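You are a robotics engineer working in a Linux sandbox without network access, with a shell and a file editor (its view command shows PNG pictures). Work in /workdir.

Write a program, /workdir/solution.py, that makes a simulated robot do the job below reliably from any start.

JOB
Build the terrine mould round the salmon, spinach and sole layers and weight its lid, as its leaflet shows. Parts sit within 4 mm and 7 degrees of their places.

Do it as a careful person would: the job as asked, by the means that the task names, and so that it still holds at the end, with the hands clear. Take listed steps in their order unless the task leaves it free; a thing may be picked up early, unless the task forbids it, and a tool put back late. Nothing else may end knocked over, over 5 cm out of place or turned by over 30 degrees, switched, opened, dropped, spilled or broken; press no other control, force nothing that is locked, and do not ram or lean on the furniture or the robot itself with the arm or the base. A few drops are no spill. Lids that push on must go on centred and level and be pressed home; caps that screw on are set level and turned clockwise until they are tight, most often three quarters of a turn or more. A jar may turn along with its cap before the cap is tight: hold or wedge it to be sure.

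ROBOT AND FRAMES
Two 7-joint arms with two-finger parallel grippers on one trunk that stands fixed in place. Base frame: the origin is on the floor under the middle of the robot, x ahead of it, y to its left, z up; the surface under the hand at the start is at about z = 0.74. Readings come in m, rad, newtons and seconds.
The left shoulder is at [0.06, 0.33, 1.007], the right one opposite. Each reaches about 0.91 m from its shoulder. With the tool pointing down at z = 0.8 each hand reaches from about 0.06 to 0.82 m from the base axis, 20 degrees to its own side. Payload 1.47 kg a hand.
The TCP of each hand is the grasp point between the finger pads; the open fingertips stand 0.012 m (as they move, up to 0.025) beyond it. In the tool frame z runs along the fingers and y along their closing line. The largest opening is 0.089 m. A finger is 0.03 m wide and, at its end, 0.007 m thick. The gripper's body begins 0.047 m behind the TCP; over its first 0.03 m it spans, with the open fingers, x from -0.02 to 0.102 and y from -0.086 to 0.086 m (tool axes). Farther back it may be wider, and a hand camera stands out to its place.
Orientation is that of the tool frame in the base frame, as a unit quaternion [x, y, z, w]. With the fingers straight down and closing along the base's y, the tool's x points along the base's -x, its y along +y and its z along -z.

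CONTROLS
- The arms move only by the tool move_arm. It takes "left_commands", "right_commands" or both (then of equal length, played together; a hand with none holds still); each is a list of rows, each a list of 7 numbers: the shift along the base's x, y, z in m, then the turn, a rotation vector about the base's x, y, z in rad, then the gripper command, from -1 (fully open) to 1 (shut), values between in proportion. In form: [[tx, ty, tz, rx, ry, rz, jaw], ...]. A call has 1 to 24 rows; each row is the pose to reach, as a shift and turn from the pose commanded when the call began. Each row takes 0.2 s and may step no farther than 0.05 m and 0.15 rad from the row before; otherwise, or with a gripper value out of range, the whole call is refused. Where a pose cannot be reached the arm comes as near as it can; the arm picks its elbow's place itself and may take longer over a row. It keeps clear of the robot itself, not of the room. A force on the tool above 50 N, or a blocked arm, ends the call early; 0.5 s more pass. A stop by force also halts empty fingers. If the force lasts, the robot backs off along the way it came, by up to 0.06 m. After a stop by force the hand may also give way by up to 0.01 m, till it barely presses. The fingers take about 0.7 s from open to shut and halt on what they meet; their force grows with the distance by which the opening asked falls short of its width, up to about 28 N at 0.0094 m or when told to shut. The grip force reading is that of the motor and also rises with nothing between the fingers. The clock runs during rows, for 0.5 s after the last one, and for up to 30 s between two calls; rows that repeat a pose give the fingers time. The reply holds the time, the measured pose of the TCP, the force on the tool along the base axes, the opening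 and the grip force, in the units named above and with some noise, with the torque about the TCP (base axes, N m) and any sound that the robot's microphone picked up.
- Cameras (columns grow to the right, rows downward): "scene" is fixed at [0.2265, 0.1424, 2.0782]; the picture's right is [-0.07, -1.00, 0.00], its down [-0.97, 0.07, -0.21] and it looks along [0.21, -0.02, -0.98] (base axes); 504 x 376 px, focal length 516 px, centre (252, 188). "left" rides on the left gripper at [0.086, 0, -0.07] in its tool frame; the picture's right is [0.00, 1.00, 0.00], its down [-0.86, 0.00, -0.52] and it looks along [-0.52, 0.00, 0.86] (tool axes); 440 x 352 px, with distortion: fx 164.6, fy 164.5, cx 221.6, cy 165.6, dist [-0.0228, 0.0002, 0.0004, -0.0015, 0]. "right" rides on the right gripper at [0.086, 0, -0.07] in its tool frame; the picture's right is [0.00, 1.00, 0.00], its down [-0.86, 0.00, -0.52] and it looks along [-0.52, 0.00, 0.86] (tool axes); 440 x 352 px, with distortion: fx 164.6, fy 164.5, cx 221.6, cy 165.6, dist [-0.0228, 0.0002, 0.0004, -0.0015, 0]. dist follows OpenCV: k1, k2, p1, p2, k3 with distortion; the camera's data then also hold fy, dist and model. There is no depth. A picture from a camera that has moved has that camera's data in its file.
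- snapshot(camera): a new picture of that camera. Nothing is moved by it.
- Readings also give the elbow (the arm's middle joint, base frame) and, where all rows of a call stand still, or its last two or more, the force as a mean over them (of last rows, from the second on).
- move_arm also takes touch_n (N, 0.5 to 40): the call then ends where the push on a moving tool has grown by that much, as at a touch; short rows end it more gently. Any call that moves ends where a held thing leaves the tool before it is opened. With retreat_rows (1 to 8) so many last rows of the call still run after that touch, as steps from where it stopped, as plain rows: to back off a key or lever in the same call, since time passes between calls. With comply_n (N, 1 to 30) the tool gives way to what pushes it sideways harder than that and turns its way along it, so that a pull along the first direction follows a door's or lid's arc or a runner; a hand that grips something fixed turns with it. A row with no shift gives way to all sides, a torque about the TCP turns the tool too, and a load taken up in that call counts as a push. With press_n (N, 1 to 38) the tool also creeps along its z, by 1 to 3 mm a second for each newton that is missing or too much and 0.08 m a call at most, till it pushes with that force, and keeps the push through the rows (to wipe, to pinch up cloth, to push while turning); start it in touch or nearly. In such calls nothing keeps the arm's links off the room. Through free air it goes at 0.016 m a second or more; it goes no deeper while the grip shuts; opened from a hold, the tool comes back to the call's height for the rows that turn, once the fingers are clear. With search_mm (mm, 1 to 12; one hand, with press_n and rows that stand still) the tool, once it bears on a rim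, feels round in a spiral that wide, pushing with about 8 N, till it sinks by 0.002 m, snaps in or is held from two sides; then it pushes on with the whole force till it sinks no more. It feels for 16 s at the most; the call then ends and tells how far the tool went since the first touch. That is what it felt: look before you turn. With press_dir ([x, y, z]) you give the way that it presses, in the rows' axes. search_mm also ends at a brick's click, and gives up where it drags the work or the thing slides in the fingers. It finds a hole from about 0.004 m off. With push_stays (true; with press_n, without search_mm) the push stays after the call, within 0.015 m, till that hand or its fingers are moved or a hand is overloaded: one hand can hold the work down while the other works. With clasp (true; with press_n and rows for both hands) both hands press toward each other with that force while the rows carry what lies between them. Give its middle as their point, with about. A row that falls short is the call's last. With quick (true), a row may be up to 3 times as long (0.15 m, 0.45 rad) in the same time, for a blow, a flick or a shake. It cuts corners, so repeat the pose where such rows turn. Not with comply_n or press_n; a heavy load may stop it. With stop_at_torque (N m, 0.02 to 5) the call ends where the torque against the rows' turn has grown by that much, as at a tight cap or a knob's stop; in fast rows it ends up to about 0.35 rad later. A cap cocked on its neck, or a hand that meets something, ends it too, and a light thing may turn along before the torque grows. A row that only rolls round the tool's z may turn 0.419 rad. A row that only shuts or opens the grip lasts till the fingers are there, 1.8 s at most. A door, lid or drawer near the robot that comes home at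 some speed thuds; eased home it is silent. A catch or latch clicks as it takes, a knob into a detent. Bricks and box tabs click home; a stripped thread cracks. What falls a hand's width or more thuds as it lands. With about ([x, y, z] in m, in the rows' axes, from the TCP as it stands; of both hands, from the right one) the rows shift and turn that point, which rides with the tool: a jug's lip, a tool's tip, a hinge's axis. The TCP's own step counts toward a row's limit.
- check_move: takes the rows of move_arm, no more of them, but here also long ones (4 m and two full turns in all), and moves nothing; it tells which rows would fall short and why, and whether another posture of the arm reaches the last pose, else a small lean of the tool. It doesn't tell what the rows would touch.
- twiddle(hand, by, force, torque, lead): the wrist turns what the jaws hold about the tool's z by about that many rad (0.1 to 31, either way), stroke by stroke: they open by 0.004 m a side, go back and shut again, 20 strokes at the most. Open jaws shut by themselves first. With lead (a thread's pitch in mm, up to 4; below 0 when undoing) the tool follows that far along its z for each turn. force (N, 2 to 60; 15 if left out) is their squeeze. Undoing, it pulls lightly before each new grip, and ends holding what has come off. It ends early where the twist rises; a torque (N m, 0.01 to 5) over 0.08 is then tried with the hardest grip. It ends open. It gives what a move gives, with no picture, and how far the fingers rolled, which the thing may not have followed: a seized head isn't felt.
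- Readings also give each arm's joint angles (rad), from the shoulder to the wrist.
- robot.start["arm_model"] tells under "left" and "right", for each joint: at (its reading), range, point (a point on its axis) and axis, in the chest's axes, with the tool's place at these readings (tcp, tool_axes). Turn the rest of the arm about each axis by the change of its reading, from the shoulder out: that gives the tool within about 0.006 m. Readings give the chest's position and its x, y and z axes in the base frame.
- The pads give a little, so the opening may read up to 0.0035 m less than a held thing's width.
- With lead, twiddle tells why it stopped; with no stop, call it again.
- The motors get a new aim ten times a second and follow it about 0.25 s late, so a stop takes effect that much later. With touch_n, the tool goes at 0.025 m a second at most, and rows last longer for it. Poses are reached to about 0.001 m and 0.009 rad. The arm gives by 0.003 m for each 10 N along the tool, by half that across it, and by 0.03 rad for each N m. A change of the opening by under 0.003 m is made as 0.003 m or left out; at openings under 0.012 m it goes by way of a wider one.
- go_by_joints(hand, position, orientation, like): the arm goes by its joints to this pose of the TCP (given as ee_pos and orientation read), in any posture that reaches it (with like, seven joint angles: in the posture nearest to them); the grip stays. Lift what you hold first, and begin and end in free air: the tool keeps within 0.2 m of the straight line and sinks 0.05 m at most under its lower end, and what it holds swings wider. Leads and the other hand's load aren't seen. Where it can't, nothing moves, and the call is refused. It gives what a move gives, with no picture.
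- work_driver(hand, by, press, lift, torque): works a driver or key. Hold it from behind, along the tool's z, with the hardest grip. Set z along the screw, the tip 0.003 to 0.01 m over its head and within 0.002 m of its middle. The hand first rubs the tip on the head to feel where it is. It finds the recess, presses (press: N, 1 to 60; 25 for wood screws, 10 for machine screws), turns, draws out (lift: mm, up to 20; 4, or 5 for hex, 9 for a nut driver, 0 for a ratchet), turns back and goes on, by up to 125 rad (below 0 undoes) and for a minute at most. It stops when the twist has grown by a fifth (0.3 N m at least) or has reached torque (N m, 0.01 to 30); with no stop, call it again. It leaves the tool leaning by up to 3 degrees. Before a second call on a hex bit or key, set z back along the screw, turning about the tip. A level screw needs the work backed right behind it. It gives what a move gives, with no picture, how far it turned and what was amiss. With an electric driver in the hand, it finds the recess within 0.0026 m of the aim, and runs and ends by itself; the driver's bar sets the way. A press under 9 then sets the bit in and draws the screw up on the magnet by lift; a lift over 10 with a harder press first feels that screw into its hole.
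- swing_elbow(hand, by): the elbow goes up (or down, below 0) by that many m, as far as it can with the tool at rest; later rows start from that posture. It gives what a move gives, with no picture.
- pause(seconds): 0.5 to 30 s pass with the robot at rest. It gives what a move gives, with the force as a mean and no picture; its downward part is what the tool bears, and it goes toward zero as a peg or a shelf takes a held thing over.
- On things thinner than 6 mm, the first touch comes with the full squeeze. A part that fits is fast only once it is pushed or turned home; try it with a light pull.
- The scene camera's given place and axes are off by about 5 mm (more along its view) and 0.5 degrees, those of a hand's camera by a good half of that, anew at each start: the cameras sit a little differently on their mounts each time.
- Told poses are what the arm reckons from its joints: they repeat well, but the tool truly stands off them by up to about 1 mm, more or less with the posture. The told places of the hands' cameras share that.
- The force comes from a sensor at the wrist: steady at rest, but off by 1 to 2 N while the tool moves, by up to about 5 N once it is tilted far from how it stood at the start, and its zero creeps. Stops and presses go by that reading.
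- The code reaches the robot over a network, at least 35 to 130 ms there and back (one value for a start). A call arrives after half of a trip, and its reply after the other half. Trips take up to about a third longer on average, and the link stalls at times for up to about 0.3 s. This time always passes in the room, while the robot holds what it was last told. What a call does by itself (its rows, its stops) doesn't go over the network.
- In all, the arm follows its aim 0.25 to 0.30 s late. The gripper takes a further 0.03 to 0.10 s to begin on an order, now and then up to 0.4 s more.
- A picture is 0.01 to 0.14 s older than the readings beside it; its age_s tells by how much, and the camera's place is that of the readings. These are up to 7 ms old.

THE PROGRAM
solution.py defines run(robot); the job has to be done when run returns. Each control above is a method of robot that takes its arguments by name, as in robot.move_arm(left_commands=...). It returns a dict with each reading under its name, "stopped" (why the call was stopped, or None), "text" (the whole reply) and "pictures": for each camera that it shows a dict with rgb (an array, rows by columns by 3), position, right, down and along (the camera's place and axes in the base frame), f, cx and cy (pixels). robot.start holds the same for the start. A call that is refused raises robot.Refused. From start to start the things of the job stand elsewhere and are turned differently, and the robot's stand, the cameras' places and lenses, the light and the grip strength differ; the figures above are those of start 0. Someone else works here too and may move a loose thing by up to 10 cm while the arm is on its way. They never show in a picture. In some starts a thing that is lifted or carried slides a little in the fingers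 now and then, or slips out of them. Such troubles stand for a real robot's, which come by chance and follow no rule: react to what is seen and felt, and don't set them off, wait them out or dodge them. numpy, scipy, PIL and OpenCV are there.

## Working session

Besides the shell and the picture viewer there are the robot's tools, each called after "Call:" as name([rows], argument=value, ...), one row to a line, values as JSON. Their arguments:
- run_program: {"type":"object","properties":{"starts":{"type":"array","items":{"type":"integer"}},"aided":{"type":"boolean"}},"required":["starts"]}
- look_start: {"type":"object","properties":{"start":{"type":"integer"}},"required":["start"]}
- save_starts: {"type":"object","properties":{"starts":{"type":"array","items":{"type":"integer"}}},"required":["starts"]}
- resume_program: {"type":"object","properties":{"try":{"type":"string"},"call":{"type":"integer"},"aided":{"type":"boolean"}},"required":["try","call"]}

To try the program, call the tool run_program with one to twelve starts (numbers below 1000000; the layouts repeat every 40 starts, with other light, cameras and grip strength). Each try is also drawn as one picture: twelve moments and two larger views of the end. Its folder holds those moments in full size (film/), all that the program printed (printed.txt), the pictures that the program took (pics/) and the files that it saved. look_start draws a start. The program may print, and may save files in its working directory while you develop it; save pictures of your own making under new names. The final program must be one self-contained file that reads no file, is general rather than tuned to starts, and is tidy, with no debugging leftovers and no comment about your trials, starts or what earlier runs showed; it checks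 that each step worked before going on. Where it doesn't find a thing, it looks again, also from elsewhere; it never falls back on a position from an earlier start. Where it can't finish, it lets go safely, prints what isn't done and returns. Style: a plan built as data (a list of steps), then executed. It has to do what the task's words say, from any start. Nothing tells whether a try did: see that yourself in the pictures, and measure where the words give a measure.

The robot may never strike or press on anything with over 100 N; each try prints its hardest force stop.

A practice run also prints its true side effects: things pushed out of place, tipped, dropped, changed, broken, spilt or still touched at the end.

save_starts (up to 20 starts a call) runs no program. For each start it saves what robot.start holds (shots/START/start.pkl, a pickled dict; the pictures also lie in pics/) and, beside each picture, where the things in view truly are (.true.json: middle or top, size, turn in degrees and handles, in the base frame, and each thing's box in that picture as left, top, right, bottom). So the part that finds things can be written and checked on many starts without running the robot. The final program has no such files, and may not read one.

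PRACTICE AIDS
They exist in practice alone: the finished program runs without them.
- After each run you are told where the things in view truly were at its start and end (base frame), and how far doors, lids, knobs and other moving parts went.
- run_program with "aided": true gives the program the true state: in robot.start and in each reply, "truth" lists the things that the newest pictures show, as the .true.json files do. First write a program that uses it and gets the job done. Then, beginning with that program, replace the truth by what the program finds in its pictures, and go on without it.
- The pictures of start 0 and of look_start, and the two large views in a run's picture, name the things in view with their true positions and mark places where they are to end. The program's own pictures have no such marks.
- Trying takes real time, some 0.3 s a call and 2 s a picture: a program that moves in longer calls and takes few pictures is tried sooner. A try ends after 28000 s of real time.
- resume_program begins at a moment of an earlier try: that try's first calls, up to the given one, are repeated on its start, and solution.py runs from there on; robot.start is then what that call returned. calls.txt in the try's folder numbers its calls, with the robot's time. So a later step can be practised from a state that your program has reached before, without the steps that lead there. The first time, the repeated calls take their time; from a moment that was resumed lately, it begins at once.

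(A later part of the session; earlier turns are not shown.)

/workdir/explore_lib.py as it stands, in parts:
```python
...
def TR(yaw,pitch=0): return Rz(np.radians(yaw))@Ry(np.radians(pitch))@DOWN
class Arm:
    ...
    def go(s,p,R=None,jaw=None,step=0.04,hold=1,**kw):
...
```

View /workdir/v/a.png

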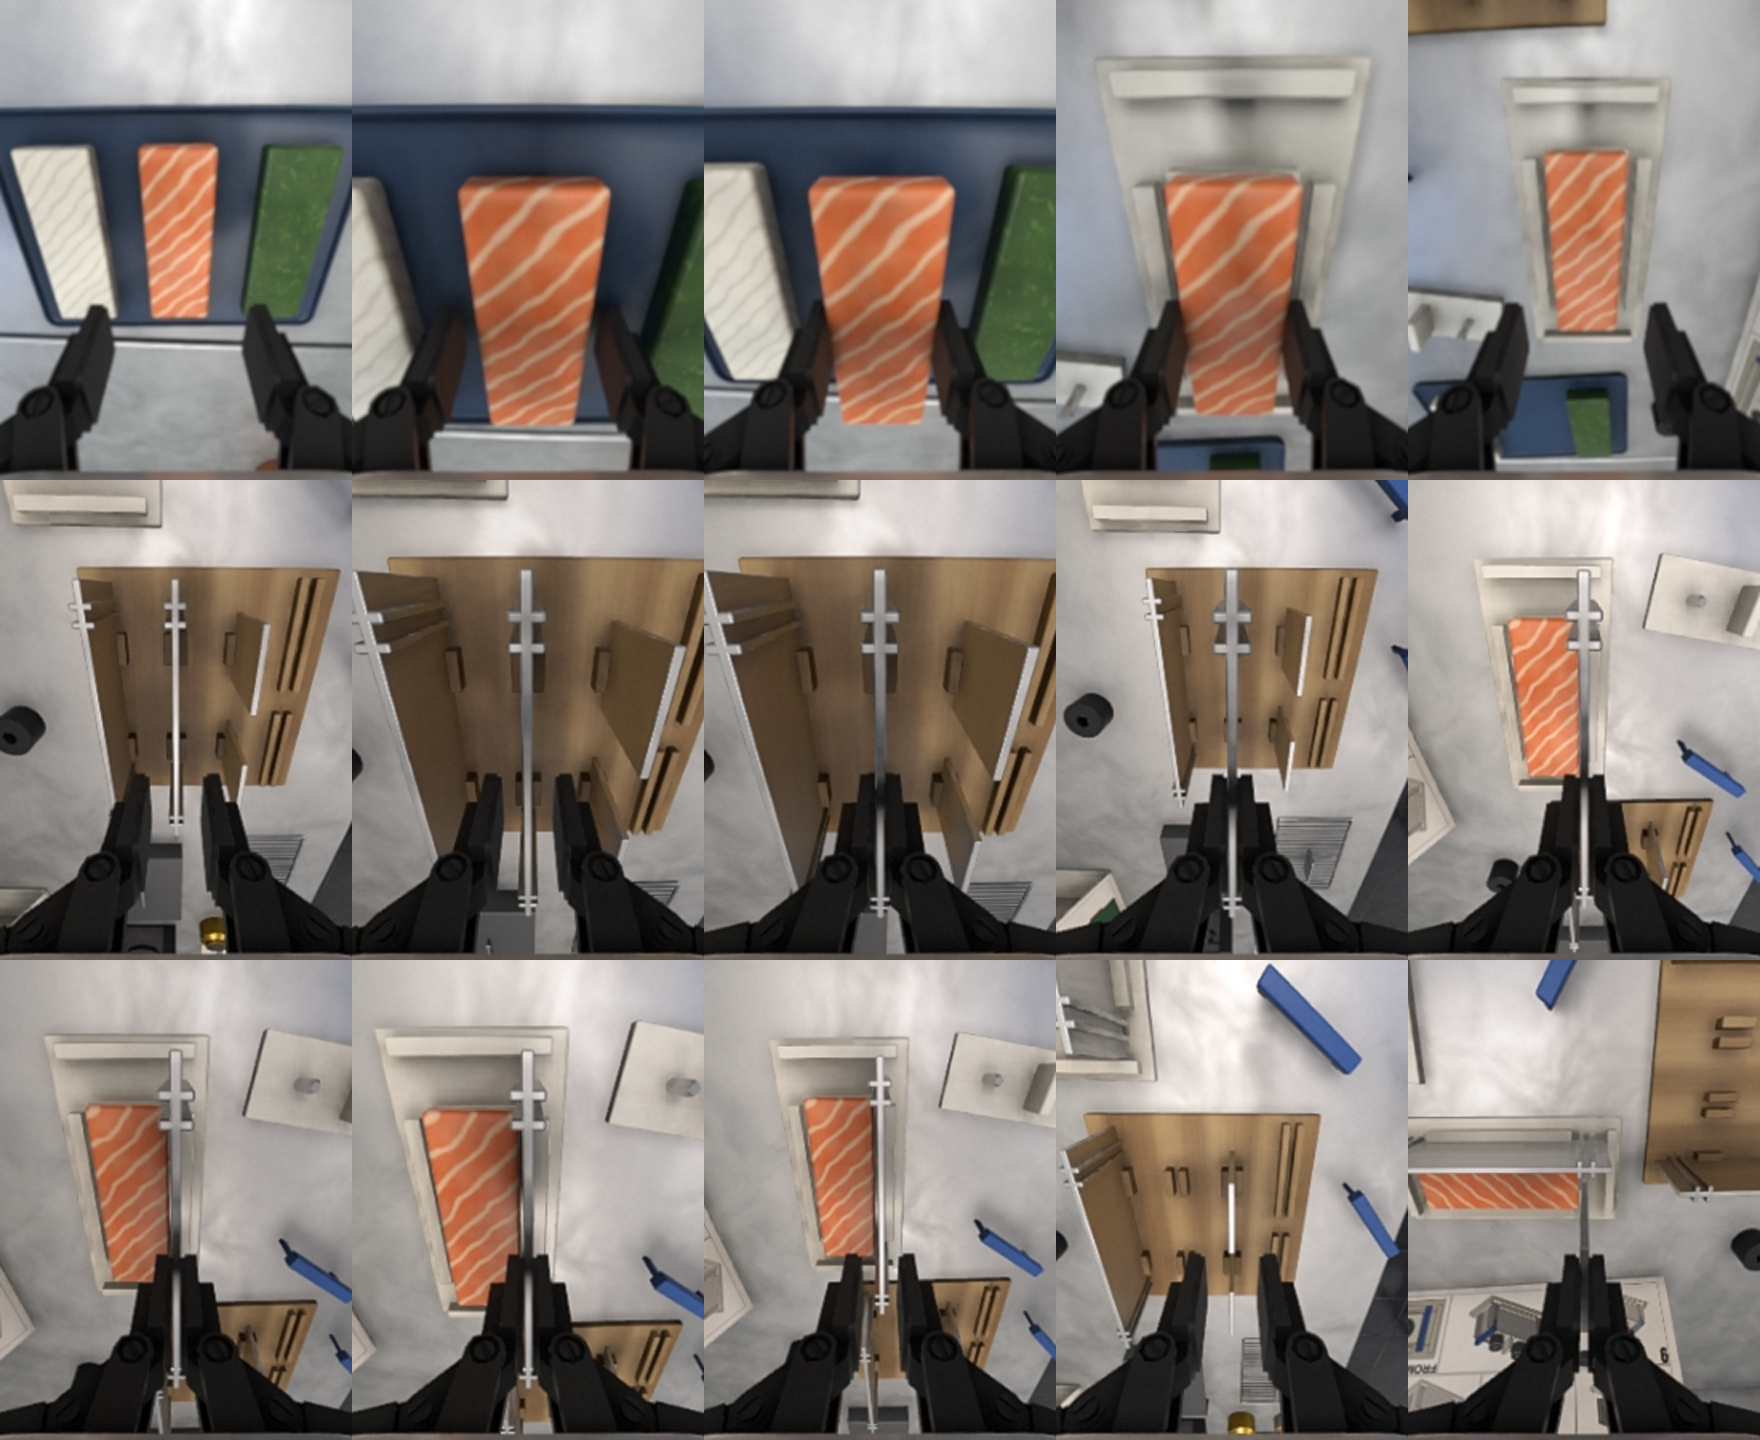

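```bash
cd /workdir; cat explore_lib.py > solution.py; cat >> solution.py <<'E'
def run(robot):
    import io,contextlib
    L=Arm(robot,'left'); R=Arm(robot,'right')
    shots=[]; seen={}
    def snap(a,tag):
        r=robot.snapshot(camera=a.n); shots.append((tag,a.n,r['pictures'][a.n],a.last[a.n+'_grip_width'],r.get('truth')))
        for t in r['truth']: seen[t['name']]=t
    def yawof(a,p,w):
        s=1 if a.n=='left' else -1
        return np.degrees(np.arctan2(p[1]-s*.33,p[0]-.06)+s*w)
    def byj(a,p,w):
        s=1 if a.n=='left' else -1
        phi=np.arctan2(p[1]-s*.33,p[0]-.06)
        like=[-s*phi,0.2,0,1.9,0,1.2,w-np.pi]
        a.last=robot.go_by_joints(hand=a.n,position=list(p),orientation=list(Rot.from_matrix(TR(yawof(a,p,w))).as_quat()),like=like)
        print('byj',a.last['clock'],a.last[a.n+'_ee_pos'],a.last[a.n+'_joint angles'])
    byj(L,[0.36,0.46,1.0],0.45); byj(R,[0.36,-0.46,1.0],0.45)
    for a,s in ((L,1),(R,-1)):
        for p in ([0.42,s*0.2,0.98],[0.65,s*0.18,0.98]):
            a.go(p,TR(yawof(a,p,0.45)),jaw=0.8); snap(a,'survey')
        c=np.array(seen['mould base']['centre'][:2]) if 'mould base' in seen else np.array([0.55,0]); sh=np.array([.06,s*.33]); d=np.linalg.norm(c-sh)
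        c=sh+(c-sh)*min(1,0.67/d); p=[c[0],c[1],0.88]
        for w in (0.6,2.1,3.6):
            a.go(p,TR(yawof(a,p,w))); snap(a,'cal')
        a.go([p[0]-.05,p[1],0.96])
        byj(a,[0.36,s*0.46,1.0],0.45)
    pickle.dump((shots,{k:v for k,v in robot.start.items() if k!='pictures'},{c:{k:v for k,v in p.items() if k!='rgb'} for c,p in robot.start['pictures'].items()}),open('shots.pkl','wb'))
E
```

```text
(no output)
```

Call:
run_program(starts=[0,2,4,5,12,18,20,21,29,30,33,38], aided=true)

```text
start 0: the program ran to its end; ended at 43 s after 26 calls; force stops 0; side effects: none; picture: runs/007_start0/film.png
truly, at the start (base frame, m): mould base middle [0.581, 0.084, 0.749], turned -94.0 degrees; long wall middle [0.608, 0.348, 0.785], turned -102.0 degrees; end wall middle [0.57, 0.402, 0.785], turned -102.0 degrees; wall clamp middle [0.429, 0.221, 0.757], turned -28.0 degrees; long wall middle [0.655, 0.339, 0.785], turned -102.0 degrees; end wall middle [0.552, 0.314, 0.785], turned -102.0 degrees; wall clamp middle [0.493, 0.288, 0.761], turned 179.0 degrees; salmon layer middle [0.553, -0.154, 0.752], turned -82.0 degrees; spinach layer middle [0.63, -0.143, 0.752], turned -82.0 degrees; sole layer middle [0.476, -0.166, 0.752], turned -82.0 degrees; press lid middle [0.445, 0.064, 0.759], turned -83.0 degrees; press weight middle [0.689, 0.167, 0.755], turned -133.0 degrees; press weight middle [0.702, 0.099, 0.755], turned 13.0 degrees; draining rack middle [0.585, 0.353, 0.75], turned -102.0 degrees; fillet tray middle [0.553, -0.154, 0.744], turned -82.0 degrees; wire rack middle [0.456, 0.59, 0.755], turned -90.0 degrees
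truly, at the end (base frame, m): mould base middle [0.581, 0.084, 0.749], turned -94.0 degrees; long wall middle [0.608, 0.348, 0.785], turned -102.0 degrees; end wall middle [0.57, 0.402, 0.785], turned -102.0 degrees; wall clamp middle [0.429, 0.221, 0.757], turned -28.0 degrees; long wall middle [0.655, 0.339, 0.785], turned -102.0 degrees; end wall middle [0.552, 0.314, 0.785], turned -102.0 degrees; wall clamp middle [0.493, 0.288, 0.761], turned 179.0 degrees; salmon layer middle [0.553, -0.154, 0.752], turned -82.0 degrees; spinach layer middle [0.63, -0.143, 0.752], turned -82.0 degrees; sole layer middle [0.476, -0.166, 0.752], turned -82.0 degrees; press lid middle [0.445, 0.064, 0.759], turned -83.0 degrees; press weight middle [0.689, 0.167, 0.755], turned -133.0 degrees; press weight middle [0.702, 0.099, 0.755], turned 13.0 degrees; wire rack middle [0.456, 0.59, 0.755], turned -90.0 degrees; draining rack middle [0.585, 0.353, 0.75], turned -102.0 degrees; drip plate middle [0.616, 0.595, 0.757], turned -90.0 degrees
.3 w 0.0088 0.0 [-0.1, 0.3, 0.0] [0.262, 0.48, -0.021, 1.358, 0.017, 1.306, -2.702] ["left joints allow a turn about the tool's z of"]
left go [0.581 0.084 0.88 ] err [-0.5  0.1 -0.1] [ 0.0041 -0.0017  0.0013] None t 10.9 w 0.0088 0.1 [0.0, 0.0, -0.1] [0.403, 0.435, 0.047, 1.719, -0.028, 0.988, -2.52] ["left joints allow a turn about the tool's z of"]
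left go [0.581 0.084 0.88 ] err [-0.1 -0.4  0.4] [ 0.0057  0.0002 -0.0018] None t 14.0 w 0.0088 0.1 [0.1, 0.2, 0.1] [0.574, 0.443, -0.154, 1.712, 0.073, 0.995, -1.091] ["left joints allow a turn about the tool's z of"]
left go [0.581 0.084 0.88 ] err [ 0.2  0.1 -0.7] [ 0.002   0.002  -0.0013] None t 17.1 w 0.0088 0.0 [0.0, -0.1, 0.0] [0.782, 0.471, -0.403, 1.71, 0.211, 1.005, 0.319] ["left joints allow a turn about the tool's z of"]
left go [0.531 0.084 0.96 ] err [ 0.  -0.   0.7] [ 0.    -0.002 -0.002] None t 18.6 w 0.0088 0.0 [-0.1, -0.1, 0.0] [0.86, 0.227, -0.417, 1.798, 0.099, 1.138, 0.426] ["left joints allow a turn about the tool's z of"]
byj 22.8 [0.3599, 0.46, 1.0003] [-0.086, -0.536, -0.269, 2.423, -0.143, 1.241, -2.555]
right go [ 0.42 -0.2   0.98] err [-1.1 -1.6 -0.2] [ 0.004  -0.0002 -0.0005] None t 25.8 w 0.0081 0.0 [0.3, 0.2, -0.1] [0.333, -0.305, 0.009, 2.316, 0.005, 1.131, -2.698] ["right joints allow a turn about the tool's z of"]
right go [ 0.65 -0.18  0.98] err [-0.3  0.  -0.5] [0.0002 0.002  0.0007] None t 27.8 w 0.0081 0.1 [0.5, 0.0, 0.0] [0.267, 0.482, -0.026, 1.358, 0.012, 1.306, -2.7] ["right joints allow a turn about the tool's z of"]
right go [0.581 0.084 0.88 ] err [0.2 0.8 1.2] [-0.0059 -0.0042 -0.0014] None t 30.3 w 0.0081 0.1 [0.4, 0.0, 0.2] [0.592, 0.78, 0.134, 1.164, -0.108, 1.204, -2.487] ["right joints allow a turn about the tool's z of"]
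right go [0.581 0.084 0.88 ] err [ 0.4 -0.4 -0.3] [ 0.0002 -0.0028  0.0022] None t 33.4 w 0.0081 0.1 [0.5, -0.1, 0.2] [0.757, 0.775, -0.138, 1.176, 0.103, 1.194, -1.096] ["right joints allow a turn about the tool's z of"]
right go [0.581 0.084 0.88 ] err [-0.1 -0.2 -0.2] [ 0.0022 -0.0018  0.0014] None t 36.5 w 0.0081 0.0 [0.3, -0.4, 0.0] [0.918, 0.808, -0.405, 1.169, 0.309, 1.22, 0.307] ["right joints allow a turn about the tool's z of"]
right go [0.531 0.084 0.96 ] err [-0.1  1.1  0.2] [-0.0062  0.0013 -0.    ] None t 38.8 w 0.0081 0.1 [-0.1, 0.0, 0.2] [1.011, 0.6, -0.424, 1.278, 0.239, 1.314, 0.379] ["right joints allow a turn about the tool's z of"]
byj 42.9 [0.3602, -0.4601, 0.9997] [-0.091, -0.532, -0.265, 2.423, -0.141, 1.239, -2.557]

start 2: the program ran to its end; ended at 42 s after 26 calls; force stops 0; side effects: none; picture: runs/007_start2/film.png
truly, at the start (base frame, m): mould base middle [0.693, -0.087, 0.749], turned -177.0 degrees; long wall middle [0.612, 0.12, 0.785], turned -109.0 degrees; end wall middle [0.582, 0.178, 0.785], turned -109.0 degrees; wall clamp middle [0.801, 0.161, 0.757], turned -155.0 degrees; long wall middle [0.657, 0.104, 0.785], turned -109.0 degrees; end wall middle [0.552, 0.093, 0.785], turned -109.0 degrees; wall clamp middle [0.496, 0.071, 0.761], turned -34.0 degrees; salmon layer middle [0.627, -0.349, 0.752], turned -90.0 degrees; spinach layer middle [0.705, -0.35, 0.752], turned -90.0 degrees; sole layer middle [0.549, -0.349, 0.752], turned -90.0 degrees; press lid middle [0.514, -0.123, 0.759], turned -76.0 degrees; press weight middle [0.816, -0.302, 0.755], turned -177.0 degrees; press weight middle [0.756, -0.21, 0.755], turned 66.0 degrees; draining rack middle [0.589, 0.128, 0.75], turned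 -109.0 degrees; fillet tray middle [0.627, -0.349, 0.744], turned -90.0 degrees; wire rack middle [0.556, 0.39, 0.755], turned -90.0 degrees
truly, at the end (base frame, m): mould base middle [0.693, -0.087, 0.749], turned -177.0 degrees; long wall middle [0.612, 0.12, 0.785], turned -109.0 degrees; end wall middle [0.582, 0.178, 0.785], turned -109.0 degrees; wall clamp middle [0.801, 0.161, 0.757], turned -155.0 degrees; long wall middle [0.657, 0.104, 0.785], turned -109.0 degrees; end wall middle [0.552, 0.093, 0.785], turned -109.0 degrees; wall clamp middle [0.496, 0.071, 0.761], turned -34.0 degrees; salmon layer middle [0.627, -0.349, 0.752], turned -90.0 degrees; spinach layer middle [0.705, -0.35, 0.752], turned -90.0 degrees; sole layer middle [0.549, -0.349, 0.752], turned -90.0 degrees; press lid middle [0.514, -0.123, 0.759], turned -76.0 degrees; press weight middle [0.816, -0.302, 0.755], turned -177.0 degrees; press weight middle [0.756, -0.21, 0.755], turned 66.0 degrees; wood chip cup middle [0.524, 0.537, 0.75], turned -90.0 degrees; wire rack middle [0.556, 0.39, 0.755], turned -90.0 degrees; spirit burner middle [0.606, 0.537, 0.758], turned -90.0 degrees
023, 1.354, 0.014, 1.307, -2.704] ["left joints allow a turn about the tool's z of"]
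left go [ 0.6195 -0.0386  0.88  ] err [0.2 0.2 0.9] [ 0.0021 -0.008   0.0065] None t 12.3 w 0.0097 0.0 [-0.2, 0.4, 0.3] [0.525, 0.789, 0.096, 1.148, -0.08, 1.201, -2.496] ["left joints allow a turn about the tool's z of"]
left go [ 0.6195 -0.0386  0.88  ] err [ 0.2 -0.   0.2] [-0.0001 -0.0028 -0.0061] None t 15.4 w 0.0097 0.0 [0.1, 0.3, 0.3] [0.686, 0.801, -0.173, 1.134, 0.131, 1.215, -1.11] ["left joints allow a turn about the tool's z of"]
left go [ 0.6195 -0.0386  0.88  ] err [-0.2 -0.  -0.5] [-0.002   0.0001  0.004 ] None t 18.4 w 0.0097 0.0 [0.1, 0.5, 0.3] [0.843, 0.84, -0.443, 1.129, 0.346, 1.243, 0.3] ["left joints allow a turn about the tool's z of"]
left go [ 0.5695 -0.0386  0.96  ] err [-0.1  0.4  0.2] [-0.0001 -0.002  -0.002 ] None t 19.9 w 0.0097 0.1 [0.3, 0.4, 0.2] [0.942, 0.609, -0.469, 1.276, 0.272, 1.316, 0.358] ["left joints allow a turn about the tool's z of"]
byj 23.9 [0.3601, 0.4598, 0.9999] [-0.086, -0.531, -0.269, 2.419, -0.143, 1.244, -2.555]
right go [ 0.42 -0.2   0.98] err [ 0.2  0.7 -0.3] [-0.0019  0.0021 -0.0045] None t 26.3 w 0.0082 0.0 [-0.1, 0.2, -0.3] [0.335, -0.297, 0.014, 2.307, 0.002, 1.133, -2.688] ["right joints allow a turn about the tool's z of"]
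right go [ 0.65 -0.18  0.98] err [-0.2 -0.9 -0.7] [ 0.004  -0.0004  0.0027] None t 28.4 w 0.0082 0.0 [0.0, 0.0, -0.3] [0.264, 0.478, -0.024, 1.363, 0.016, 1.3, -2.704] ["right joints allow a turn about the tool's z of"]
right go [ 0.6855 -0.0899  0.88  ] err [0.6 0.7 0.5] [ 0.002  -0.0002  0.0009] None t 30.0 w 0.0082 0.1 [0.1, -0.1, -0.3] [0.361, 0.798, 0.01, 1.131, -0.005, 1.211, -2.541] ["right joints allow a turn about the tool's z of"]
right go [ 0.6855 -0.0899  0.88  ] err [-0.6 -0.3  0.6] [ 0.0005  0.0056 -0.003 ] None t 33.1 w 0.0082 0.1 [0.0, 0.0, -0.2] [0.494, 0.808, -0.216, 1.126, 0.169, 1.229, -1.119] ["right joints allow a turn about the tool's z of"]
right go [ 0.6855 -0.0899  0.88  ] err [ 0.2 -0.2 -0.6] [0.0021 0.0019 0.0038] None t 36.2 w 0.0082 0.1 [-0.1, 0.1, -0.2] [0.641, 0.85, -0.475, 1.121, 0.374, 1.253, 0.281] ["right joints allow a turn about the tool's z of"]
right go [ 0.6355 -0.0899  0.96  ] err [-0.4 -0.1  0.4] [-0.0021 -0.0019 -0.    ] None t 37.7 w 0.0082 0.0 [0.1, 0.1, 0.0] [0.775, 0.607, -0.557, 1.304, 0.318, 1.318, 0.311] ["right joints allow a turn about the tool's z of"]
byj 41.7 [0.3599, -0.4596, 0.9999] [-0.086, -0.532, -0.271, 2.421, -0.14, 1.243, -2.559]

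start 4: the program ran to its end; ended at 40 s after 26 calls; force stops 0; side effects: none; picture: runs/007_start4/film.png
truly, at the start (base frame, m): mould base middle [0.661, -0.092, 0.749], turned 92.0 degrees; long wall middle [0.634, 0.171, 0.785], turned -96.0 degrees; end wall middle [0.591, 0.22, 0.785], turned -96.0 degrees; wall clamp middle [0.445, -0.012, 0.757], turned -105.0 degrees; long wall middle [0.682, 0.166, 0.785], turned -96.0 degrees; end wall middle [0.582, 0.131, 0.785], turned -96.0 degrees; wall clamp middle [0.457, 0.137, 0.757], turned 138.0 degrees; salmon layer middle [0.609, -0.322, 0.752], turned -89.0 degrees; spinach layer middle [0.687, -0.321, 0.752], turned -89.0 degrees; sole layer middle [0.531, -0.323, 0.752], turned -89.0 degrees; press lid middle [0.793, 0.032, 0.759], turned 88.0 degrees; press weight middle [0.799, -0.318, 0.755], turned -85.0 degrees; press weight middle [0.54, -0.023, 0.755], turned -25.0 degrees; fillet tray middle [0.609, -0.322, 0.744], turned -89.0 degrees; draining rack middle [0.61, 0.173, 0.75], turned -96.0 degrees
truly, at the end (base frame, m): mould base middle [0.661, -0.092, 0.749], turned 92.0 degrees; long wall middle [0.634, 0.171, 0.785], turned -96.0 degrees; end wall middle [0.591, 0.22, 0.785], turned -96.0 degrees; wall clamp middle [0.445, -0.012, 0.757], turned -105.0 degrees; long wall middle [0.682, 0.166, 0.785], turned -96.0 degrees; end wall middle [0.582, 0.131, 0.785], turned -96.0 degrees; wall clamp middle [0.457, 0.137, 0.757], turned 138.0 degrees; salmon layer middle [0.609, -0.322, 0.752], turned -89.0 degrees; spinach layer middle [0.687, -0.321, 0.752], turned -89.0 degrees; sole layer middle [0.531, -0.323, 0.752], turned -89.0 degrees; press lid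 middle [0.793, 0.032, 0.759], turned 88.0 degrees; press weight middle [0.799, -0.318, 0.755], turned -85.0 degrees; press weight middle [0.54, -0.023, 0.755], turned -25.0 degrees; wire rack middle [0.506, 0.44, 0.755], turned -90.0 degrees; wood chip cup middle [0.474, 0.587, 0.75], turned -90.0 degrees; fillet tray middle [0.609, -0.322, 0.744], turned -89.0 degrees
6] [0.265, 0.485, -0.024, 1.351, 0.01, 1.311, -2.698] ["left joints allow a turn about the tool's z of"]
left go [ 0.6083 -0.055   0.88  ] err [-0.2 -0.2  0.3] [-0.004  -0.002   0.0002] None t 11.1 w 0.0096 0.0 [-0.1, 0.2, 0.1] [0.543, 0.796, 0.113, 1.138, -0.086, 1.21, -2.501] ["left joints allow a turn about the tool's z of"]
left go [ 0.6083 -0.055   0.88  ] err [0.3 0.5 0.5] [ 0.0001  0.0028 -0.0033] None t 14.2 w 0.0096 0.0 [0.0, 0.3, -0.7] [0.71, 0.805, -0.166, 1.127, 0.127, 1.222, -1.105] ["left joints allow a turn about the tool's z of"]
left go [ 0.6083 -0.055   0.88  ] err [-0.3 -0.2 -0.7] [0.     0.     0.0056] None t 17.2 w 0.0096 0.1 [-0.1, 0.3, -0.6] [0.843, 0.831, -0.389, 1.127, 0.302, 1.237, 0.323] ["left joints allow a turn about the tool's z of"]
left go [ 0.5583 -0.055   0.96  ] err [ 0.2 -0.1  0.1] [-0.0001 -0.002  -0.002 ] None t 18.6 w 0.0096 0.1 [0.3, 0.0, -0.4] [0.963, 0.614, -0.456, 1.265, 0.264, 1.319, 0.367] ["left joints allow a turn about the tool's z of"]
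byj 22.6 [0.3604, 0.4598, 0.9997] [-0.093, -0.529, -0.265, 2.419, -0.138, 1.243, -2.56]
right go [ 0.42 -0.2   0.98] err [-0.1  1.2  0.5] [ 0.002  -0.0001  0.0014] None t 25.0 w 0.0096 0.1 [-0.2, -0.2, -0.2] [0.333, -0.298, 0.014, 2.307, 0.007, 1.133, -2.695] ["right joints allow a turn about the tool's z of"]
right go [ 0.65 -0.18  0.98] err [ 0.1 -1.  -0.8] [-0.0018  0.0022  0.0027] None t 27.0 w 0.0096 0.0 [-0.2, -0.3, 0.0] [0.264, 0.483, -0.023, 1.356, 0.01, 1.306, -2.7] ["right joints allow a turn about the tool's z of"]
right go [ 0.661 -0.092  0.88 ] err [0.  0.3 1.3] [ 0.002  -0.0002 -0.0057] None t 28.8 w 0.0096 0.1 [-0.3, -0.1, 0.4] [0.365, 0.688, 0.016, 1.314, -0.009, 1.14, -2.531] ["right joints allow a turn about the tool's z of"]
right go [ 0.661 -0.092  0.88 ] err [ 0.3 -0.5 -0.5] [0.     0.     0.0021] None t 31.9 w 0.0096 0.0 [-0.3, -0.4, -0.1] [0.524, 0.7, -0.215, 1.312, 0.15, 1.145, -1.124] ["right joints allow a turn about the tool's z of"]
right go [ 0.661 -0.092  0.88 ] err [-0.1 -0.1  0.1] [-0.0001 -0.002  -0.0007] None t 34.9 w 0.0096 0.0 [-0.4, -0.5, -0.1] [0.702, 0.744, -0.485, 1.304, 0.349, 1.176, 0.276] ["right joints allow a turn about the tool's z of"]
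right go [ 0.611 -0.092  0.96 ] err [-0.2  0.  -0.1] [0. 0. 0.] None t 36.3 w 0.0096 0.0 [0.1, -0.3, -0.1] [0.833, 0.51, -0.562, 1.454, 0.276, 1.255, 0.323] ["right joints allow a turn about the tool's z of"]
byj 40.3 [0.3596, -0.4599, 1.0002] [-0.086, -0.536, -0.267, 2.424, -0.147, 1.241, -2.553]

start 5: the program ran to its end; ended at 41 s after 26 calls; force stops 0; side effects: none; picture: runs/007_start5/film.png
truly, at the start (base frame, m): mould base middle [0.462, -0.117, 0.749], turned -127.0 degrees; long wall middle [0.47, 0.115, 0.785], turned -90.0 degrees; end wall middle [0.422, 0.16, 0.785], turned -90.0 degrees; wall clamp middle [0.6, 0.102, 0.757], turned 178.0 degrees; long wall middle [0.518, 0.115, 0.785], turned -90.0 degrees; end wall middle [0.422, 0.07, 0.785], turned -90.0 degrees; wall clamp middle [0.297, 0.092, 0.757], turned 38.0 degrees; salmon layer middle [0.423, -0.364, 0.752], turned -94.0 degrees; spinach layer middle [0.5, -0.37, 0.752], turned -94.0 degrees; sole layer middle [0.345, -0.358, 0.752], turned -94.0 degrees; press lid middle [0.314, -0.115, 0.759], turned 91.0 degrees; press weight middle [0.614, -0.068, 0.755], turned -117.0 degrees; press weight middle [0.619, -0.162, 0.755], turned -25.0 degrees; draining rack middle [0.446, 0.115, 0.75], turned -90.0 degrees; fillet tray middle [0.423, -0.364, 0.744], turned -94.0 degrees
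truly, at the end (base frame, m): mould base middle [0.462, -0.117, 0.749], turned -127.0 degrees; long wall middle [0.47, 0.115, 0.785], turned -90.0 degrees; end wall middle [0.422, 0.16, 0.785], turned -90.0 degrees; wall clamp middle [0.6, 0.102, 0.757], turned 178.0 degrees; long wall middle [0.518, 0.115, 0.785], turned -90.0 degrees; end wall middle [0.422, 0.07, 0.785], turned -90.0 degrees; wall clamp middle [0.297, 0.092, 0.757], turned 38.0 degrees; salmon layer middle [0.423, -0.364, 0.752], turned -94.0 degrees; spinach layer middle [0.5, -0.37, 0.752], turned -94.0 degrees; sole layer middle [0.345, -0.358, 0.752], turned -94.0 degrees; press lid middle [0.314, -0.115, 0.759], turned 91.0 degrees; press weight middle [0.614, -0.068, 0.755], turned -117.0 degrees; press weight middle [0.619, -0.162, 0.755], turned -25.0 degrees; spirit burner middle [0.406, 0.537, 0.758], turned -90.0 degrees; wood chip cup middle [0.324, 0.537, 0.75], turned -90.0 degrees; wire rack middle [0.356, 0.39, 0.755], turned -90.0 degrees
[0.1, 0.1, 0.3] [0.267, 0.476, -0.026, 1.363, 0.012, 1.3, -2.702] ["left joints allow a turn about the tool's z of"]
left go [ 0.462 -0.117  0.88 ] err [ 0.3 -0.5  0.2] [ 0.0017 -0.0022  0.0018] None t 11.2 w 0.0088 0.0 [0.0, 0.2, 0.2] [0.656, 0.531, 0.229, 1.585, -0.136, 1.04, -2.456] ["left joints allow a turn about the tool's z of"]
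left go [ 0.462 -0.117  0.88 ] err [ 0.1  0.3 -0.3] [0.0016 0.0012 0.0009] None t 14.2 w 0.0088 0.1 [0.1, 0.0, 0.1] [0.862, 0.52, -0.031, 1.587, 0.019, 1.035, -1.054] ["left joints allow a turn about the tool's z of"]
left go [ 0.462 -0.117  0.88 ] err [-0.3 -0.2 -0.3] [ 0.0016 -0.0023  0.0016] None t 17.3 w 0.0088 0.0 [0.1, 0.3, 0.2] [1.07, 0.538, -0.288, 1.585, 0.164, 1.044, 0.36] ["left joints allow a turn about the tool's z of"]
left go [ 0.412 -0.117  0.96 ] err [0.8 0.4 0. ] [ 0.002  -0.0004 -0.002 ] None t 18.7 w 0.0088 0.0 [0.1, 0.1, -0.1] [1.141, 0.351, -0.281, 1.621, 0.098, 1.183, 0.459] ["left joints allow a turn about the tool's z of"]
byj 22.9 [0.3597, 0.4601, 1.0001] [-0.087, -0.538, -0.269, 2.424, -0.145, 1.237, -2.552]
right go [ 0.42 -0.2   0.98] err [0.4 0.9 0.4] [ 0.      0.     -0.0045] None t 25.2 w 0.0095 0.0 [0.1, 0.0, 0.2] [0.328, -0.297, 0.017, 2.306, 0.005, 1.133, -2.69] ["right joints allow a turn about the tool's z of"]
right go [ 0.65 -0.18  0.98] err [-0.3 -1.2 -0.8] [-0.0014  0.0062  0.0047] None t 27.3 w 0.0095 0.0 [0.3, -0.2, -0.1] [0.26, 0.483, -0.017, 1.356, 0.009, 1.307, -2.704] ["right joints allow a turn about the tool's z of"]
right go [ 0.462 -0.117  0.88 ] err [-0.4  0.3  0.7] [-0.0003 -0.006  -0.0033] None t 29.3 w 0.0095 0.0 [0.0, -0.2, 0.2] [0.389, 0.061, 0.101, 2.236, -0.01, 0.841, -2.527] ["right joints allow a turn about the tool's z of"]
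right go [ 0.462 -0.117  0.88 ] err [ 0.4  0.5 -0.3] [-0.0001 -0.0028  0.0024] None t 32.4 w 0.0095 0.1 [0.2, 0.0, 0.3] [0.422, 0.065, 0.066, 2.232, -0.009, 0.84, -1.035] ["right joints allow a turn about the tool's z of"]
right go [ 0.462 -0.117  0.88 ] err [ 0.3 -0.1  0. ] [ 0.     -0.002  -0.0008] None t 35.5 w 0.0095 0.1 [0.1, 0.2, 0.2] [0.459, 0.063, 0.03, 2.232, -0.005, 0.845, 0.463] ["right joints allow a turn about the tool's z of"]
right go [ 0.412 -0.117  0.96 ] err [-0.  -0.1  0.1] [-0.     0.     0.002] None t 36.9 w 0.0095 0.0 [-0.1, -0.2, 0.2] [0.48, -0.187, 0.061, 2.26, 0.01, 1.065, 0.506] ["right joints allow a turn about the tool's z of"]
byj 41.1 [0.3602, -0.4598, 0.9995] [-0.093, -0.534, -0.264, 2.424, -0.141, 1.237, -2.552]

start 12: the program ran to its end; ended at 41 s after 26 calls; force stops 0; side effects: none; picture: runs/007_start12/film.png
truly, at the start (base frame, m): mould base middle [0.635, -0.092, 0.749], turned 92.0 degrees; long wall middle [0.594, 0.186, 0.785], turned -112.0 degrees; end wall middle [0.566, 0.246, 0.785], turned -112.0 degrees; wall clamp middle [0.464, 0.28, 0.757], turned -35.0 degrees; long wall middle [0.638, 0.168, 0.785], turned -112.0 degrees; end wall middle [0.532, 0.163, 0.785], turned -112.0 degrees; wall clamp middle [0.472, 0.122, 0.761], turned -51.0 degrees; salmon layer middle [0.628, -0.322, 0.752], turned -93.0 degrees; spinach layer middle [0.706, -0.325, 0.752], turned -93.0 degrees; sole layer middle [0.55, -0.318, 0.752], turned -93.0 degrees; press lid middle [0.505, -0.028, 0.759], turned -103.0 degrees; press weight middle [0.76, 0.01, 0.755], turned 17.0 degrees; press weight middle [0.769, -0.107, 0.755], turned -162.0 degrees; draining rack middle [0.572, 0.195, 0.75], turned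 -112.0 degrees; wire rack middle [0.506, 0.44, 0.755], turned -90.0 degrees; fillet tray middle [0.628, -0.322, 0.744], turned -93.0 degrees
truly, at the end (base frame, m): mould base middle [0.635, -0.092, 0.749], turned 92.0 degrees; long wall middle [0.594, 0.186, 0.785], turned -112.0 degrees; end wall middle [0.566, 0.246, 0.785], turned -112.0 degrees; wall clamp middle [0.464, 0.28, 0.757], turned -35.0 degrees; long wall middle [0.638, 0.168, 0.785], turned -112.0 degrees; end wall middle [0.532, 0.163, 0.785], turned -112.0 degrees; wall clamp middle [0.472, 0.122, 0.761], turned -51.0 degrees; salmon layer middle [0.628, -0.322, 0.752], turned -93.0 degrees; spinach layer middle [0.706, -0.325, 0.752], turned -93.0 degrees; sole layer middle [0.55, -0.318, 0.752], turned -93.0 degrees; press lid middle [0.505, -0.028, 0.759], turned -103.0 degrees; press weight middle [0.76, 0.01, 0.755], turned 17.0 degrees; press weight middle [0.769, -0.107, 0.755], turned -162.0 degrees; wire rack middle [0.506, 0.44, 0.755], turned -90.0 degrees; wood chip cup middle [0.474, 0.587, 0.75], turned -90.0 degrees; spirit burner middle [0.556, 0.587, 0.758], turned -90.0 degrees
, -0.021, 1.361, 0.012, 1.304, -2.702] ["left joints allow a turn about the tool's z of"]
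left go [ 0.6001 -0.0664  0.88  ] err [-0.1 -0.3 -0.6] [ 0.002  -0.      0.0011] None t 11.0 w 0.0079 0.1 [-0.2, 0.1, 0.2] [0.56, 0.801, 0.122, 1.131, -0.094, 1.215, -2.494] ["left joints allow a turn about the tool's z of"]
left go [ 0.6001 -0.0664  0.88  ] err [ 0.4 -0.1  0.6] [-0.0001 -0.0028  0.0049] None t 14.1 w 0.0079 0.2 [-0.2, 0.0, 0.2] [0.724, 0.801, -0.152, 1.131, 0.115, 1.216, -1.093] ["left joints allow a turn about the tool's z of"]
left go [ 0.6001 -0.0664  0.88  ] err [-0.2 -0.1  0.1] [-0.0018  0.0022 -0.0075] None t 17.2 w 0.0079 0.0 [0.0, 0.2, 0.3] [0.874, 0.836, -0.414, 1.124, 0.323, 1.244, 0.3] ["left joints allow a turn about the tool's z of"]
left go [ 0.5501 -0.0664  0.96  ] err [-0.  -0.4  0.1] [-0.002   0.0002  0.    ] None t 18.8 w 0.0079 0.0 [0.0, 0.2, 0.3] [0.97, 0.614, -0.435, 1.258, 0.257, 1.321, 0.361] ["left joints allow a turn about the tool's z of"]
byj 22.9 [0.3599, 0.4601, 1.0001] [-0.086, -0.532, -0.272, 2.419, -0.14, 1.243, -2.562]
right go [ 0.42 -0.2   0.98] err [ 0.7  0.7 -0.2] [-0.0061 -0.0017 -0.0045] None t 25.3 w 0.0094 0.2 [0.0, -0.2, 0.0] [0.333, -0.297, 0.016, 2.307, 0.0, 1.129, -2.684] ["right joints allow a turn about the tool's z of"]
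right go [ 0.65 -0.18  0.98] err [-0.2 -0.9 -0.4] [ 0.0028  0.0078 -0.0013] None t 27.5 w 0.0094 0.1 [0.1, -0.2, 0.0] [0.262, 0.485, -0.023, 1.351, 0.016, 1.312, -2.702] ["right joints allow a turn about the tool's z of"]
right go [ 0.635 -0.092  0.88 ] err [-0.6  0.8  0.9] [-0.0024 -0.0038  0.0032] None t 29.2 w 0.0094 0.1 [-0.1, -0.1, 0.2] [0.377, 0.593, 0.024, 1.47, -0.017, 1.077, -2.532] ["right joints allow a turn about the tool's z of"]
right go [ 0.635 -0.092  0.88 ] err [ 0.7 -0.8 -0.2] [-0.0013  0.0015 -0.0005] None t 32.4 w 0.0094 0.1 [0.0, 0.0, 0.1] [0.545, 0.606, -0.202, 1.463, 0.129, 1.087, -1.117] ["right joints allow a turn about the tool's z of"]
right go [ 0.635 -0.092  0.88 ] err [ 0.7  0.  -0.3] [-0.0019  0.0021 -0.0001] None t 35.5 w 0.0094 0.0 [0.0, -0.2, 0.2] [0.744, 0.651, -0.476, 1.452, 0.312, 1.115, 0.278] ["right joints allow a turn about the tool's z of"]
right go [ 0.585 -0.092  0.96 ] err [-0.1 -0.3  0.7] [-0.0001 -0.002   0.002 ] None t 37.0 w 0.0094 0.2 [0.2, -0.4, -0.2] [0.878, 0.415, -0.557, 1.58, 0.229, 1.213, 0.344] ["right joints allow a turn about the tool's z of"]
byj 41.1 [0.3597, -0.4602, 1.0] [-0.087, -0.531, -0.269, 2.417, -0.145, 1.244, -2.555]

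start 18: the program ran to its end; ended at 41 s after 26 calls; force stops 0; side effects: none; picture: runs/007_start18/film.png
truly, at the start (base frame, m): mould base middle [0.611, 0.029, 0.749], turned -95.0 degrees; long wall middle [0.584, 0.303, 0.785], turned -105.0 degrees; end wall middle [0.549, 0.36, 0.785], turned -105.0 degrees; wall clamp middle [0.47, 0.139, 0.757], turned -45.0 degrees; long wall middle [0.63, 0.291, 0.785], turned -105.0 degrees; end wall middle [0.525, 0.273, 0.785], turned -105.0 degrees; wall clamp middle [0.411, 0.272, 0.757], turned 179.0 degrees; salmon layer middle [0.52, -0.218, 0.752], turned -91.0 degrees; spinach layer middle [0.598, -0.22, 0.752], turned -91.0 degrees; sole layer middle [0.442, -0.216, 0.752], turned -91.0 degrees; press lid middle [0.449, 0.0, 0.759], turned -1.0 degrees; press weight middle [0.704, -0.179, 0.755], turned -113.0 degrees; press weight middle [0.736, 0.144, 0.755], turned -171.0 degrees; draining rack middle [0.56, 0.31, 0.75], turned -105.0 degrees; fillet tray middle [0.52, -0.218, 0.744], turned -91.0 degrees; wire rack middle [0.456, 0.54, 0.755], turned -90.0 degrees
truly, at the end (base frame, m): mould base middle [0.611, 0.029, 0.749], turned -95.0 degrees; long wall middle [0.584, 0.303, 0.785], turned -105.0 degrees; end wall middle [0.549, 0.36, 0.785], turned -105.0 degrees; wall clamp middle [0.47, 0.139, 0.757], turned -45.0 degrees; long wall middle [0.63, 0.291, 0.785], turned -105.0 degrees; end wall middle [0.525, 0.273, 0.785], turned -105.0 degrees; wall clamp middle [0.411, 0.272, 0.757], turned 179.0 degrees; salmon layer middle [0.52, -0.218, 0.752], turned -91.0 degrees; spinach layer middle [0.598, -0.22, 0.752], turned -91.0 degrees; sole layer middle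 [0.442, -0.216, 0.752], turned -91.0 degrees; press lid middle [0.449, 0.0, 0.759], turned -1.0 degrees; press weight middle [0.704, -0.179, 0.755], turned -113.0 degrees; press weight middle [0.736, 0.144, 0.755], turned -171.0 degrees; wire rack middle [0.456, 0.54, 0.755], turned -90.0 degrees; draining rack middle [0.56, 0.31, 0.75], turned -105.0 degrees; drip plate middle [0.616, 0.545, 0.757], turned -90.0 degrees
 0.0088 0.0 [0.7, -0.1, 0.3] [0.267, 0.48, -0.023, 1.358, 0.005, 1.302, -2.698] ["left joints allow a turn about the tool's z of"]
left go [0.611 0.029 0.88 ] err [-0.5 -0.5  0. ] [-0.0022  0.0039  0.004 ] None t 10.9 w 0.0088 0.1 [0.6, 0.2, 0.1] [0.447, 0.616, 0.072, 1.435, -0.044, 1.094, -2.512] ["left joints allow a turn about the tool's z of"]
left go [0.611 0.029 0.88 ] err [0.3 0.4 0.1] [ 0.0028  0.     -0.0038] None t 14.0 w 0.0088 0.1 [0.4, 0.2, 0.7] [0.642, 0.627, -0.194, 1.428, 0.122, 1.101, -1.115] ["left joints allow a turn about the tool's z of"]
left go [0.611 0.029 0.88 ] err [-0.3 -0.1  0.2] [-0.006   0.0021  0.0036] None t 17.0 w 0.0088 0.0 [0.5, 0.2, 0.5] [0.836, 0.665, -0.464, 1.426, 0.318, 1.124, 0.281] ["left joints allow a turn about the tool's z of"]
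left go [0.561 0.029 0.96 ] err [-0.1  0.2 -0.2] [ 0.006  -0.0001 -0.    ] None t 18.5 w 0.0088 0.1 [0.1, 0.1, 0.3] [0.935, 0.436, -0.494, 1.539, 0.215, 1.222, 0.367] ["left joints allow a turn about the tool's z of"]
byj 22.6 [0.36, 0.4601, 0.9996] [-0.087, -0.534, -0.271, 2.423, -0.143, 1.239, -2.56]
right go [ 0.42 -0.2   0.98] err [0.4 0.4 0.9] [ 0.0042  0.0038 -0.0045] None t 24.8 w 0.0095 0.0 [0.0, -0.2, 0.0] [0.335, -0.297, 0.009, 2.304, 0.009, 1.136, -2.693] ["right joints allow a turn about the tool's z of"]
right go [ 0.65 -0.18  0.98] err [ 0.4  0.  -1.2] [-0.004   0.0004  0.0027] None t 26.8 w 0.0095 0.0 [0.2, -0.1, 0.1] [0.269, 0.483, -0.024, 1.356, 0.009, 1.302, -2.7] ["right joints allow a turn about the tool's z of"]
right go [0.611 0.029 0.88 ] err [-0.3 -0.   1. ] [-0.0021 -0.008   0.0005] None t 29.0 w 0.0095 0.0 [-0.3, 0.0, 0.0] [0.515, 0.733, 0.098, 1.243, -0.077, 1.166, -2.503] ["right joints allow a turn about the tool's z of"]
right go [0.611 0.029 0.88 ] err [ 0.5 -0.2 -0.1] [ 0.0029 -0.0028 -0.0002] None t 32.1 w 0.0095 0.1 [0.1, 0.2, -0.2] [0.688, 0.742, -0.171, 1.236, 0.126, 1.171, -1.105] ["right joints allow a turn about the tool's z of"]
right go [0.611 0.029 0.88 ] err [-0.4 -0.3 -0.3] [ 0.0022 -0.0039  0.003 ] None t 35.2 w 0.0095 0.1 [0.1, 0.1, -0.1] [0.859, 0.777, -0.44, 1.236, 0.326, 1.192, 0.29] ["right joints allow a turn about the tool's z of"]
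right go [0.561 0.029 0.96 ] err [ 0.2 -0.4  0.3] [ 0.0001 -0.002   0.002 ] None t 36.6 w 0.0095 0.1 [0.1, 0.3, -0.2] [0.955, 0.552, -0.464, 1.365, 0.248, 1.276, 0.356] ["right joints allow a turn about the tool's z of"]
byj 40.7 [0.3597, -0.4599, 0.9999] [-0.091, -0.534, -0.269, 2.423, -0.138, 1.241, -2.56]

start 20: the program ran to its end; ended at 40 s after 26 calls; force stops 0; side effects: none; picture: runs/007_start20/film.png
truly, at the start (base frame, m): mould base middle [0.656, -0.023, 0.749], turned -91.0 degrees; long wall middle [0.663, 0.218, 0.785], turned -83.0 degrees; end wall middle [0.61, 0.257, 0.785], turned -83.0 degrees; wall clamp middle [0.51, 0.259, 0.761], turned -92.0 degrees; long wall middle [0.71, 0.223, 0.785], turned -83.0 degrees; end wall middle [0.62, 0.168, 0.785], turned -83.0 degrees; wall clamp middle [0.538, 0.114, 0.761], turned -35.0 degrees; salmon layer middle [0.656, -0.279, 0.752], turned -89.0 degrees; spinach layer middle [0.734, -0.277, 0.752], turned -89.0 degrees; sole layer middle [0.578, -0.28, 0.752], turned -89.0 degrees; press lid middle [0.508, -0.051, 0.759], turned -54.0 degrees; press weight middle [0.807, 0.157, 0.755], turned -28.0 degrees; press weight middle [0.792, 0.008, 0.755], turned 84.0 degrees; draining rack middle [0.639, 0.215, 0.75], turned -83.0 degrees; fillet tray middle [0.656, -0.279, 0.744], turned -89.0 degrees; wire rack middle [0.556, 0.49, 0.755], turned -90.0 degrees
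truly, at the end (base frame, m): mould base middle [0.656, -0.023, 0.749], turned -91.0 degrees; long wall middle [0.663, 0.218, 0.785], turned -83.0 degrees; end wall middle [0.61, 0.257, 0.785], turned -83.0 degrees; wall clamp middle [0.51, 0.259, 0.761], turned -92.0 degrees; long wall middle [0.71, 0.223, 0.785], turned -83.0 degrees; end wall middle [0.62, 0.168, 0.785], turned -83.0 degrees; wall clamp middle [0.538, 0.114, 0.761], turned -35.0 degrees; salmon layer middle [0.656, -0.279, 0.752], turned -89.0 degrees; spinach layer middle [0.734, -0.277, 0.752], turned -89.0 degrees; sole layer middle [0.578, -0.28, 0.752], turned -89.0 degrees; press lid middle [0.508, -0.051, 0.759], turned -54.0 degrees; press weight middle [0.807, 0.157, 0.755], turned -28.0 degrees; press weight middle [0.792, 0.008, 0.755], turned 84.0 degrees; wire rack middle [0.556, 0.49, 0.755], turned -90.0 degrees; wood chip cup middle [0.524, 0.637, 0.75], turned -90.0 degrees; spirit burner middle [0.606, 0.637, 0.758], turned -90.0 degrees
476, -0.021, 1.367, 0.01, 1.297, -2.7] ["left joints allow a turn about the tool's z of"]
left go [ 0.6365 -0.0114  0.88  ] err [-0.2 -0.9  1.5] [-0.0039 -0.0021  0.0028] None t 10.8 w 0.0093 0.1 [0.0, 0.0, 0.1] [0.485, 0.794, 0.082, 1.136, -0.061, 1.21, -2.51] ["left joints allow a turn about the tool's z of"]
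left go [ 0.6365 -0.0114  0.88  ] err [ 0.6  0.5 -0.6] [-0.0042  0.0014 -0.0015] None t 13.9 w 0.0093 0.1 [0.2, 0.1, 0.1] [0.646, 0.806, -0.188, 1.129, 0.148, 1.22, -1.115] ["left joints allow a turn about the tool's z of"]
left go [ 0.6365 -0.0114  0.88  ] err [ 0.2 -0.2 -0.4] [-0.0018  0.0041  0.0003] None t 17.0 w 0.0093 0.1 [-0.4, -0.4, 0.1] [0.773, 0.838, -0.41, 1.121, 0.321, 1.244, 0.307] ["left joints allow a turn about the tool's z of"]
left go [ 0.5865 -0.0114  0.96  ] err [0.  0.  0.7] [-0.0001 -0.002   0.    ] None t 18.5 w 0.0093 0.1 [0.3, 0.1, 0.2] [0.899, 0.609, -0.482, 1.278, 0.279, 1.321, 0.347] ["left joints allow a turn about the tool's z of"]
byj 22.5 [0.3597, 0.4598, 1.0005] [-0.084, -0.536, -0.272, 2.423, -0.143, 1.241, -2.555]
right go [ 0.42 -0.2   0.98] err [-0.1  0.8  0.6] [-0.004   0.0002 -0.0025] None t 24.7 w 0.0093 0.1 [-0.1, -0.3, 0.2] [0.335, -0.298, 0.012, 2.307, 0.002, 1.134, -2.688] ["right joints allow a turn about the tool's z of"]
right go [ 0.65 -0.18  0.98] err [ 0.  -1.1 -0.4] [0.0042 0.0016 0.0027] None t 26.8 w 0.0096 0.1 [0.2, 0.0, 0.4] [0.265, 0.48, -0.024, 1.36, 0.016, 1.302, -2.705] ["right joints allow a turn about the tool's z of"]
right go [ 0.6556 -0.0232  0.88  ] err [-0.3  0.4 -0.2] [0.0001 0.002  0.0003] None t 28.6 w 0.0093 0.1 [0.4, -0.1, 0.0] [0.445, 0.798, 0.052, 1.133, -0.04, 1.215, -2.522] ["right joints allow a turn about the tool's z of"]
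right go [ 0.6556 -0.0232  0.88  ] err [ 0.3 -0.2  0.5] [-0.0043 -0.0013 -0.0002] None t 31.7 w 0.0096 0.1 [0.2, 0.0, 0.0] [0.583, 0.803, -0.178, 1.131, 0.133, 1.218, -1.103] ["right joints allow a turn about the tool's z of"]
right go [ 0.6556 -0.0232  0.88  ] err [-0.4  0.9  0.2] [ 0.006   0.0001 -0.0012] None t 34.8 w 0.0093 0.1 [0.3, 0.1, -0.1] [0.731, 0.838, -0.436, 1.127, 0.344, 1.243, 0.3] ["right joints allow a turn about the tool's z of"]
right go [ 0.6056 -0.0232  0.96  ] err [ 0.2 -0.8  0.4] [-0.004 -0.     0.   ] None t 36.2 w 0.0093 0.0 [0.3, 0.2, 0.2] [0.864, 0.607, -0.518, 1.293, 0.298, 1.316, 0.333] ["right joints allow a turn about the tool's z of"]
byj 40.3 [0.3601, -0.4595, 1.0002] [-0.084, -0.534, -0.269, 2.421, -0.145, 1.241, -2.552]

start 21: the program ran to its end; ended at 44 s after 26 calls; force stops 0; side effects: none; picture: runs/007_start21/film.png
truly, at the start (base frame, m): mould base middle [0.68, 0.031, 0.749], turned -111.0 degrees; long wall middle [0.677, 0.269, 0.785], turned -94.0 degrees; end wall middle [0.633, 0.318, 0.785], turned -94.0 degrees; wall clamp middle [0.477, 0.37, 0.757], turned -178.0 degrees; long wall middle [0.725, 0.266, 0.785], turned -94.0 degrees; end wall middle [0.626, 0.228, 0.785], turned -94.0 degrees; wall clamp middle [0.503, 0.166, 0.757], turned 30.0 degrees; salmon layer middle [0.624, -0.228, 0.752], turned -91.0 degrees; spinach layer middle [0.702, -0.23, 0.752], turned -91.0 degrees; sole layer middle [0.546, -0.226, 0.752], turned -91.0 degrees; press lid middle [0.55, 0.039, 0.759], turned -87.0 degrees; press weight middle [0.829, 0.111, 0.755], turned -26.0 degrees; press weight middle [0.839, -0.053, 0.755], turned -11.0 degrees; fillet tray middle [0.624, -0.228, 0.744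], turned -91.0 degrees; draining rack middle [0.653, 0.271, 0.75], turned -94.0 degrees
truly, at the end (base frame, m): mould base middle [0.68, 0.031, 0.749], turned -111.0 degrees; long wall middle [0.677, 0.269, 0.785], turned -94.0 degrees; end wall middle [0.633, 0.318, 0.785], turned -94.0 degrees; wall clamp middle [0.477, 0.37, 0.757], turned -178.0 degrees; long wall middle [0.725, 0.266, 0.785], turned -94.0 degrees; end wall middle [0.626, 0.228, 0.785], turned -94.0 degrees; wall clamp middle [0.503, 0.166, 0.757], turned 30.0 degrees; salmon layer middle [0.624, -0.228, 0.752], turned -91.0 degrees; spinach layer middle [0.702, -0.23, 0.752], turned -91.0 degrees; sole layer middle [0.546, -0.226, 0.752], turned -91.0 degrees; press lid middle [0.55, 0.039, 0.759], turned -87.0 degrees; press weight middle [0.829, 0.111, 0.755], turned -26.0 degrees; press weight middle [0.839, -0.053, 0.755], turned -11.0 degrees; wire rack middle [0.556, 0.54, 0.755], turned -90.0 degrees; spirit burner middle [0.606, 0.687, 0.758], turned -90.0 degrees; draining rack middle [0.653, 0.271, 0.75], turned -94.0 degrees
 0.1, 0.0] [0.265, 0.478, -0.023, 1.363, 0.012, 1.299, -2.698] ["left joints allow a turn about the tool's z of"]
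left go [0.6635 0.039  0.88  ] err [-0.2 -0.9 -0.3] [-0.0005  0.006  -0.0005] None t 11.3 w 0.0092 0.0 [0.0, 0.1, -0.1] [0.422, 0.801, 0.045, 1.127, -0.033, 1.218, -2.525] ["left joints allow a turn about the tool's z of"]
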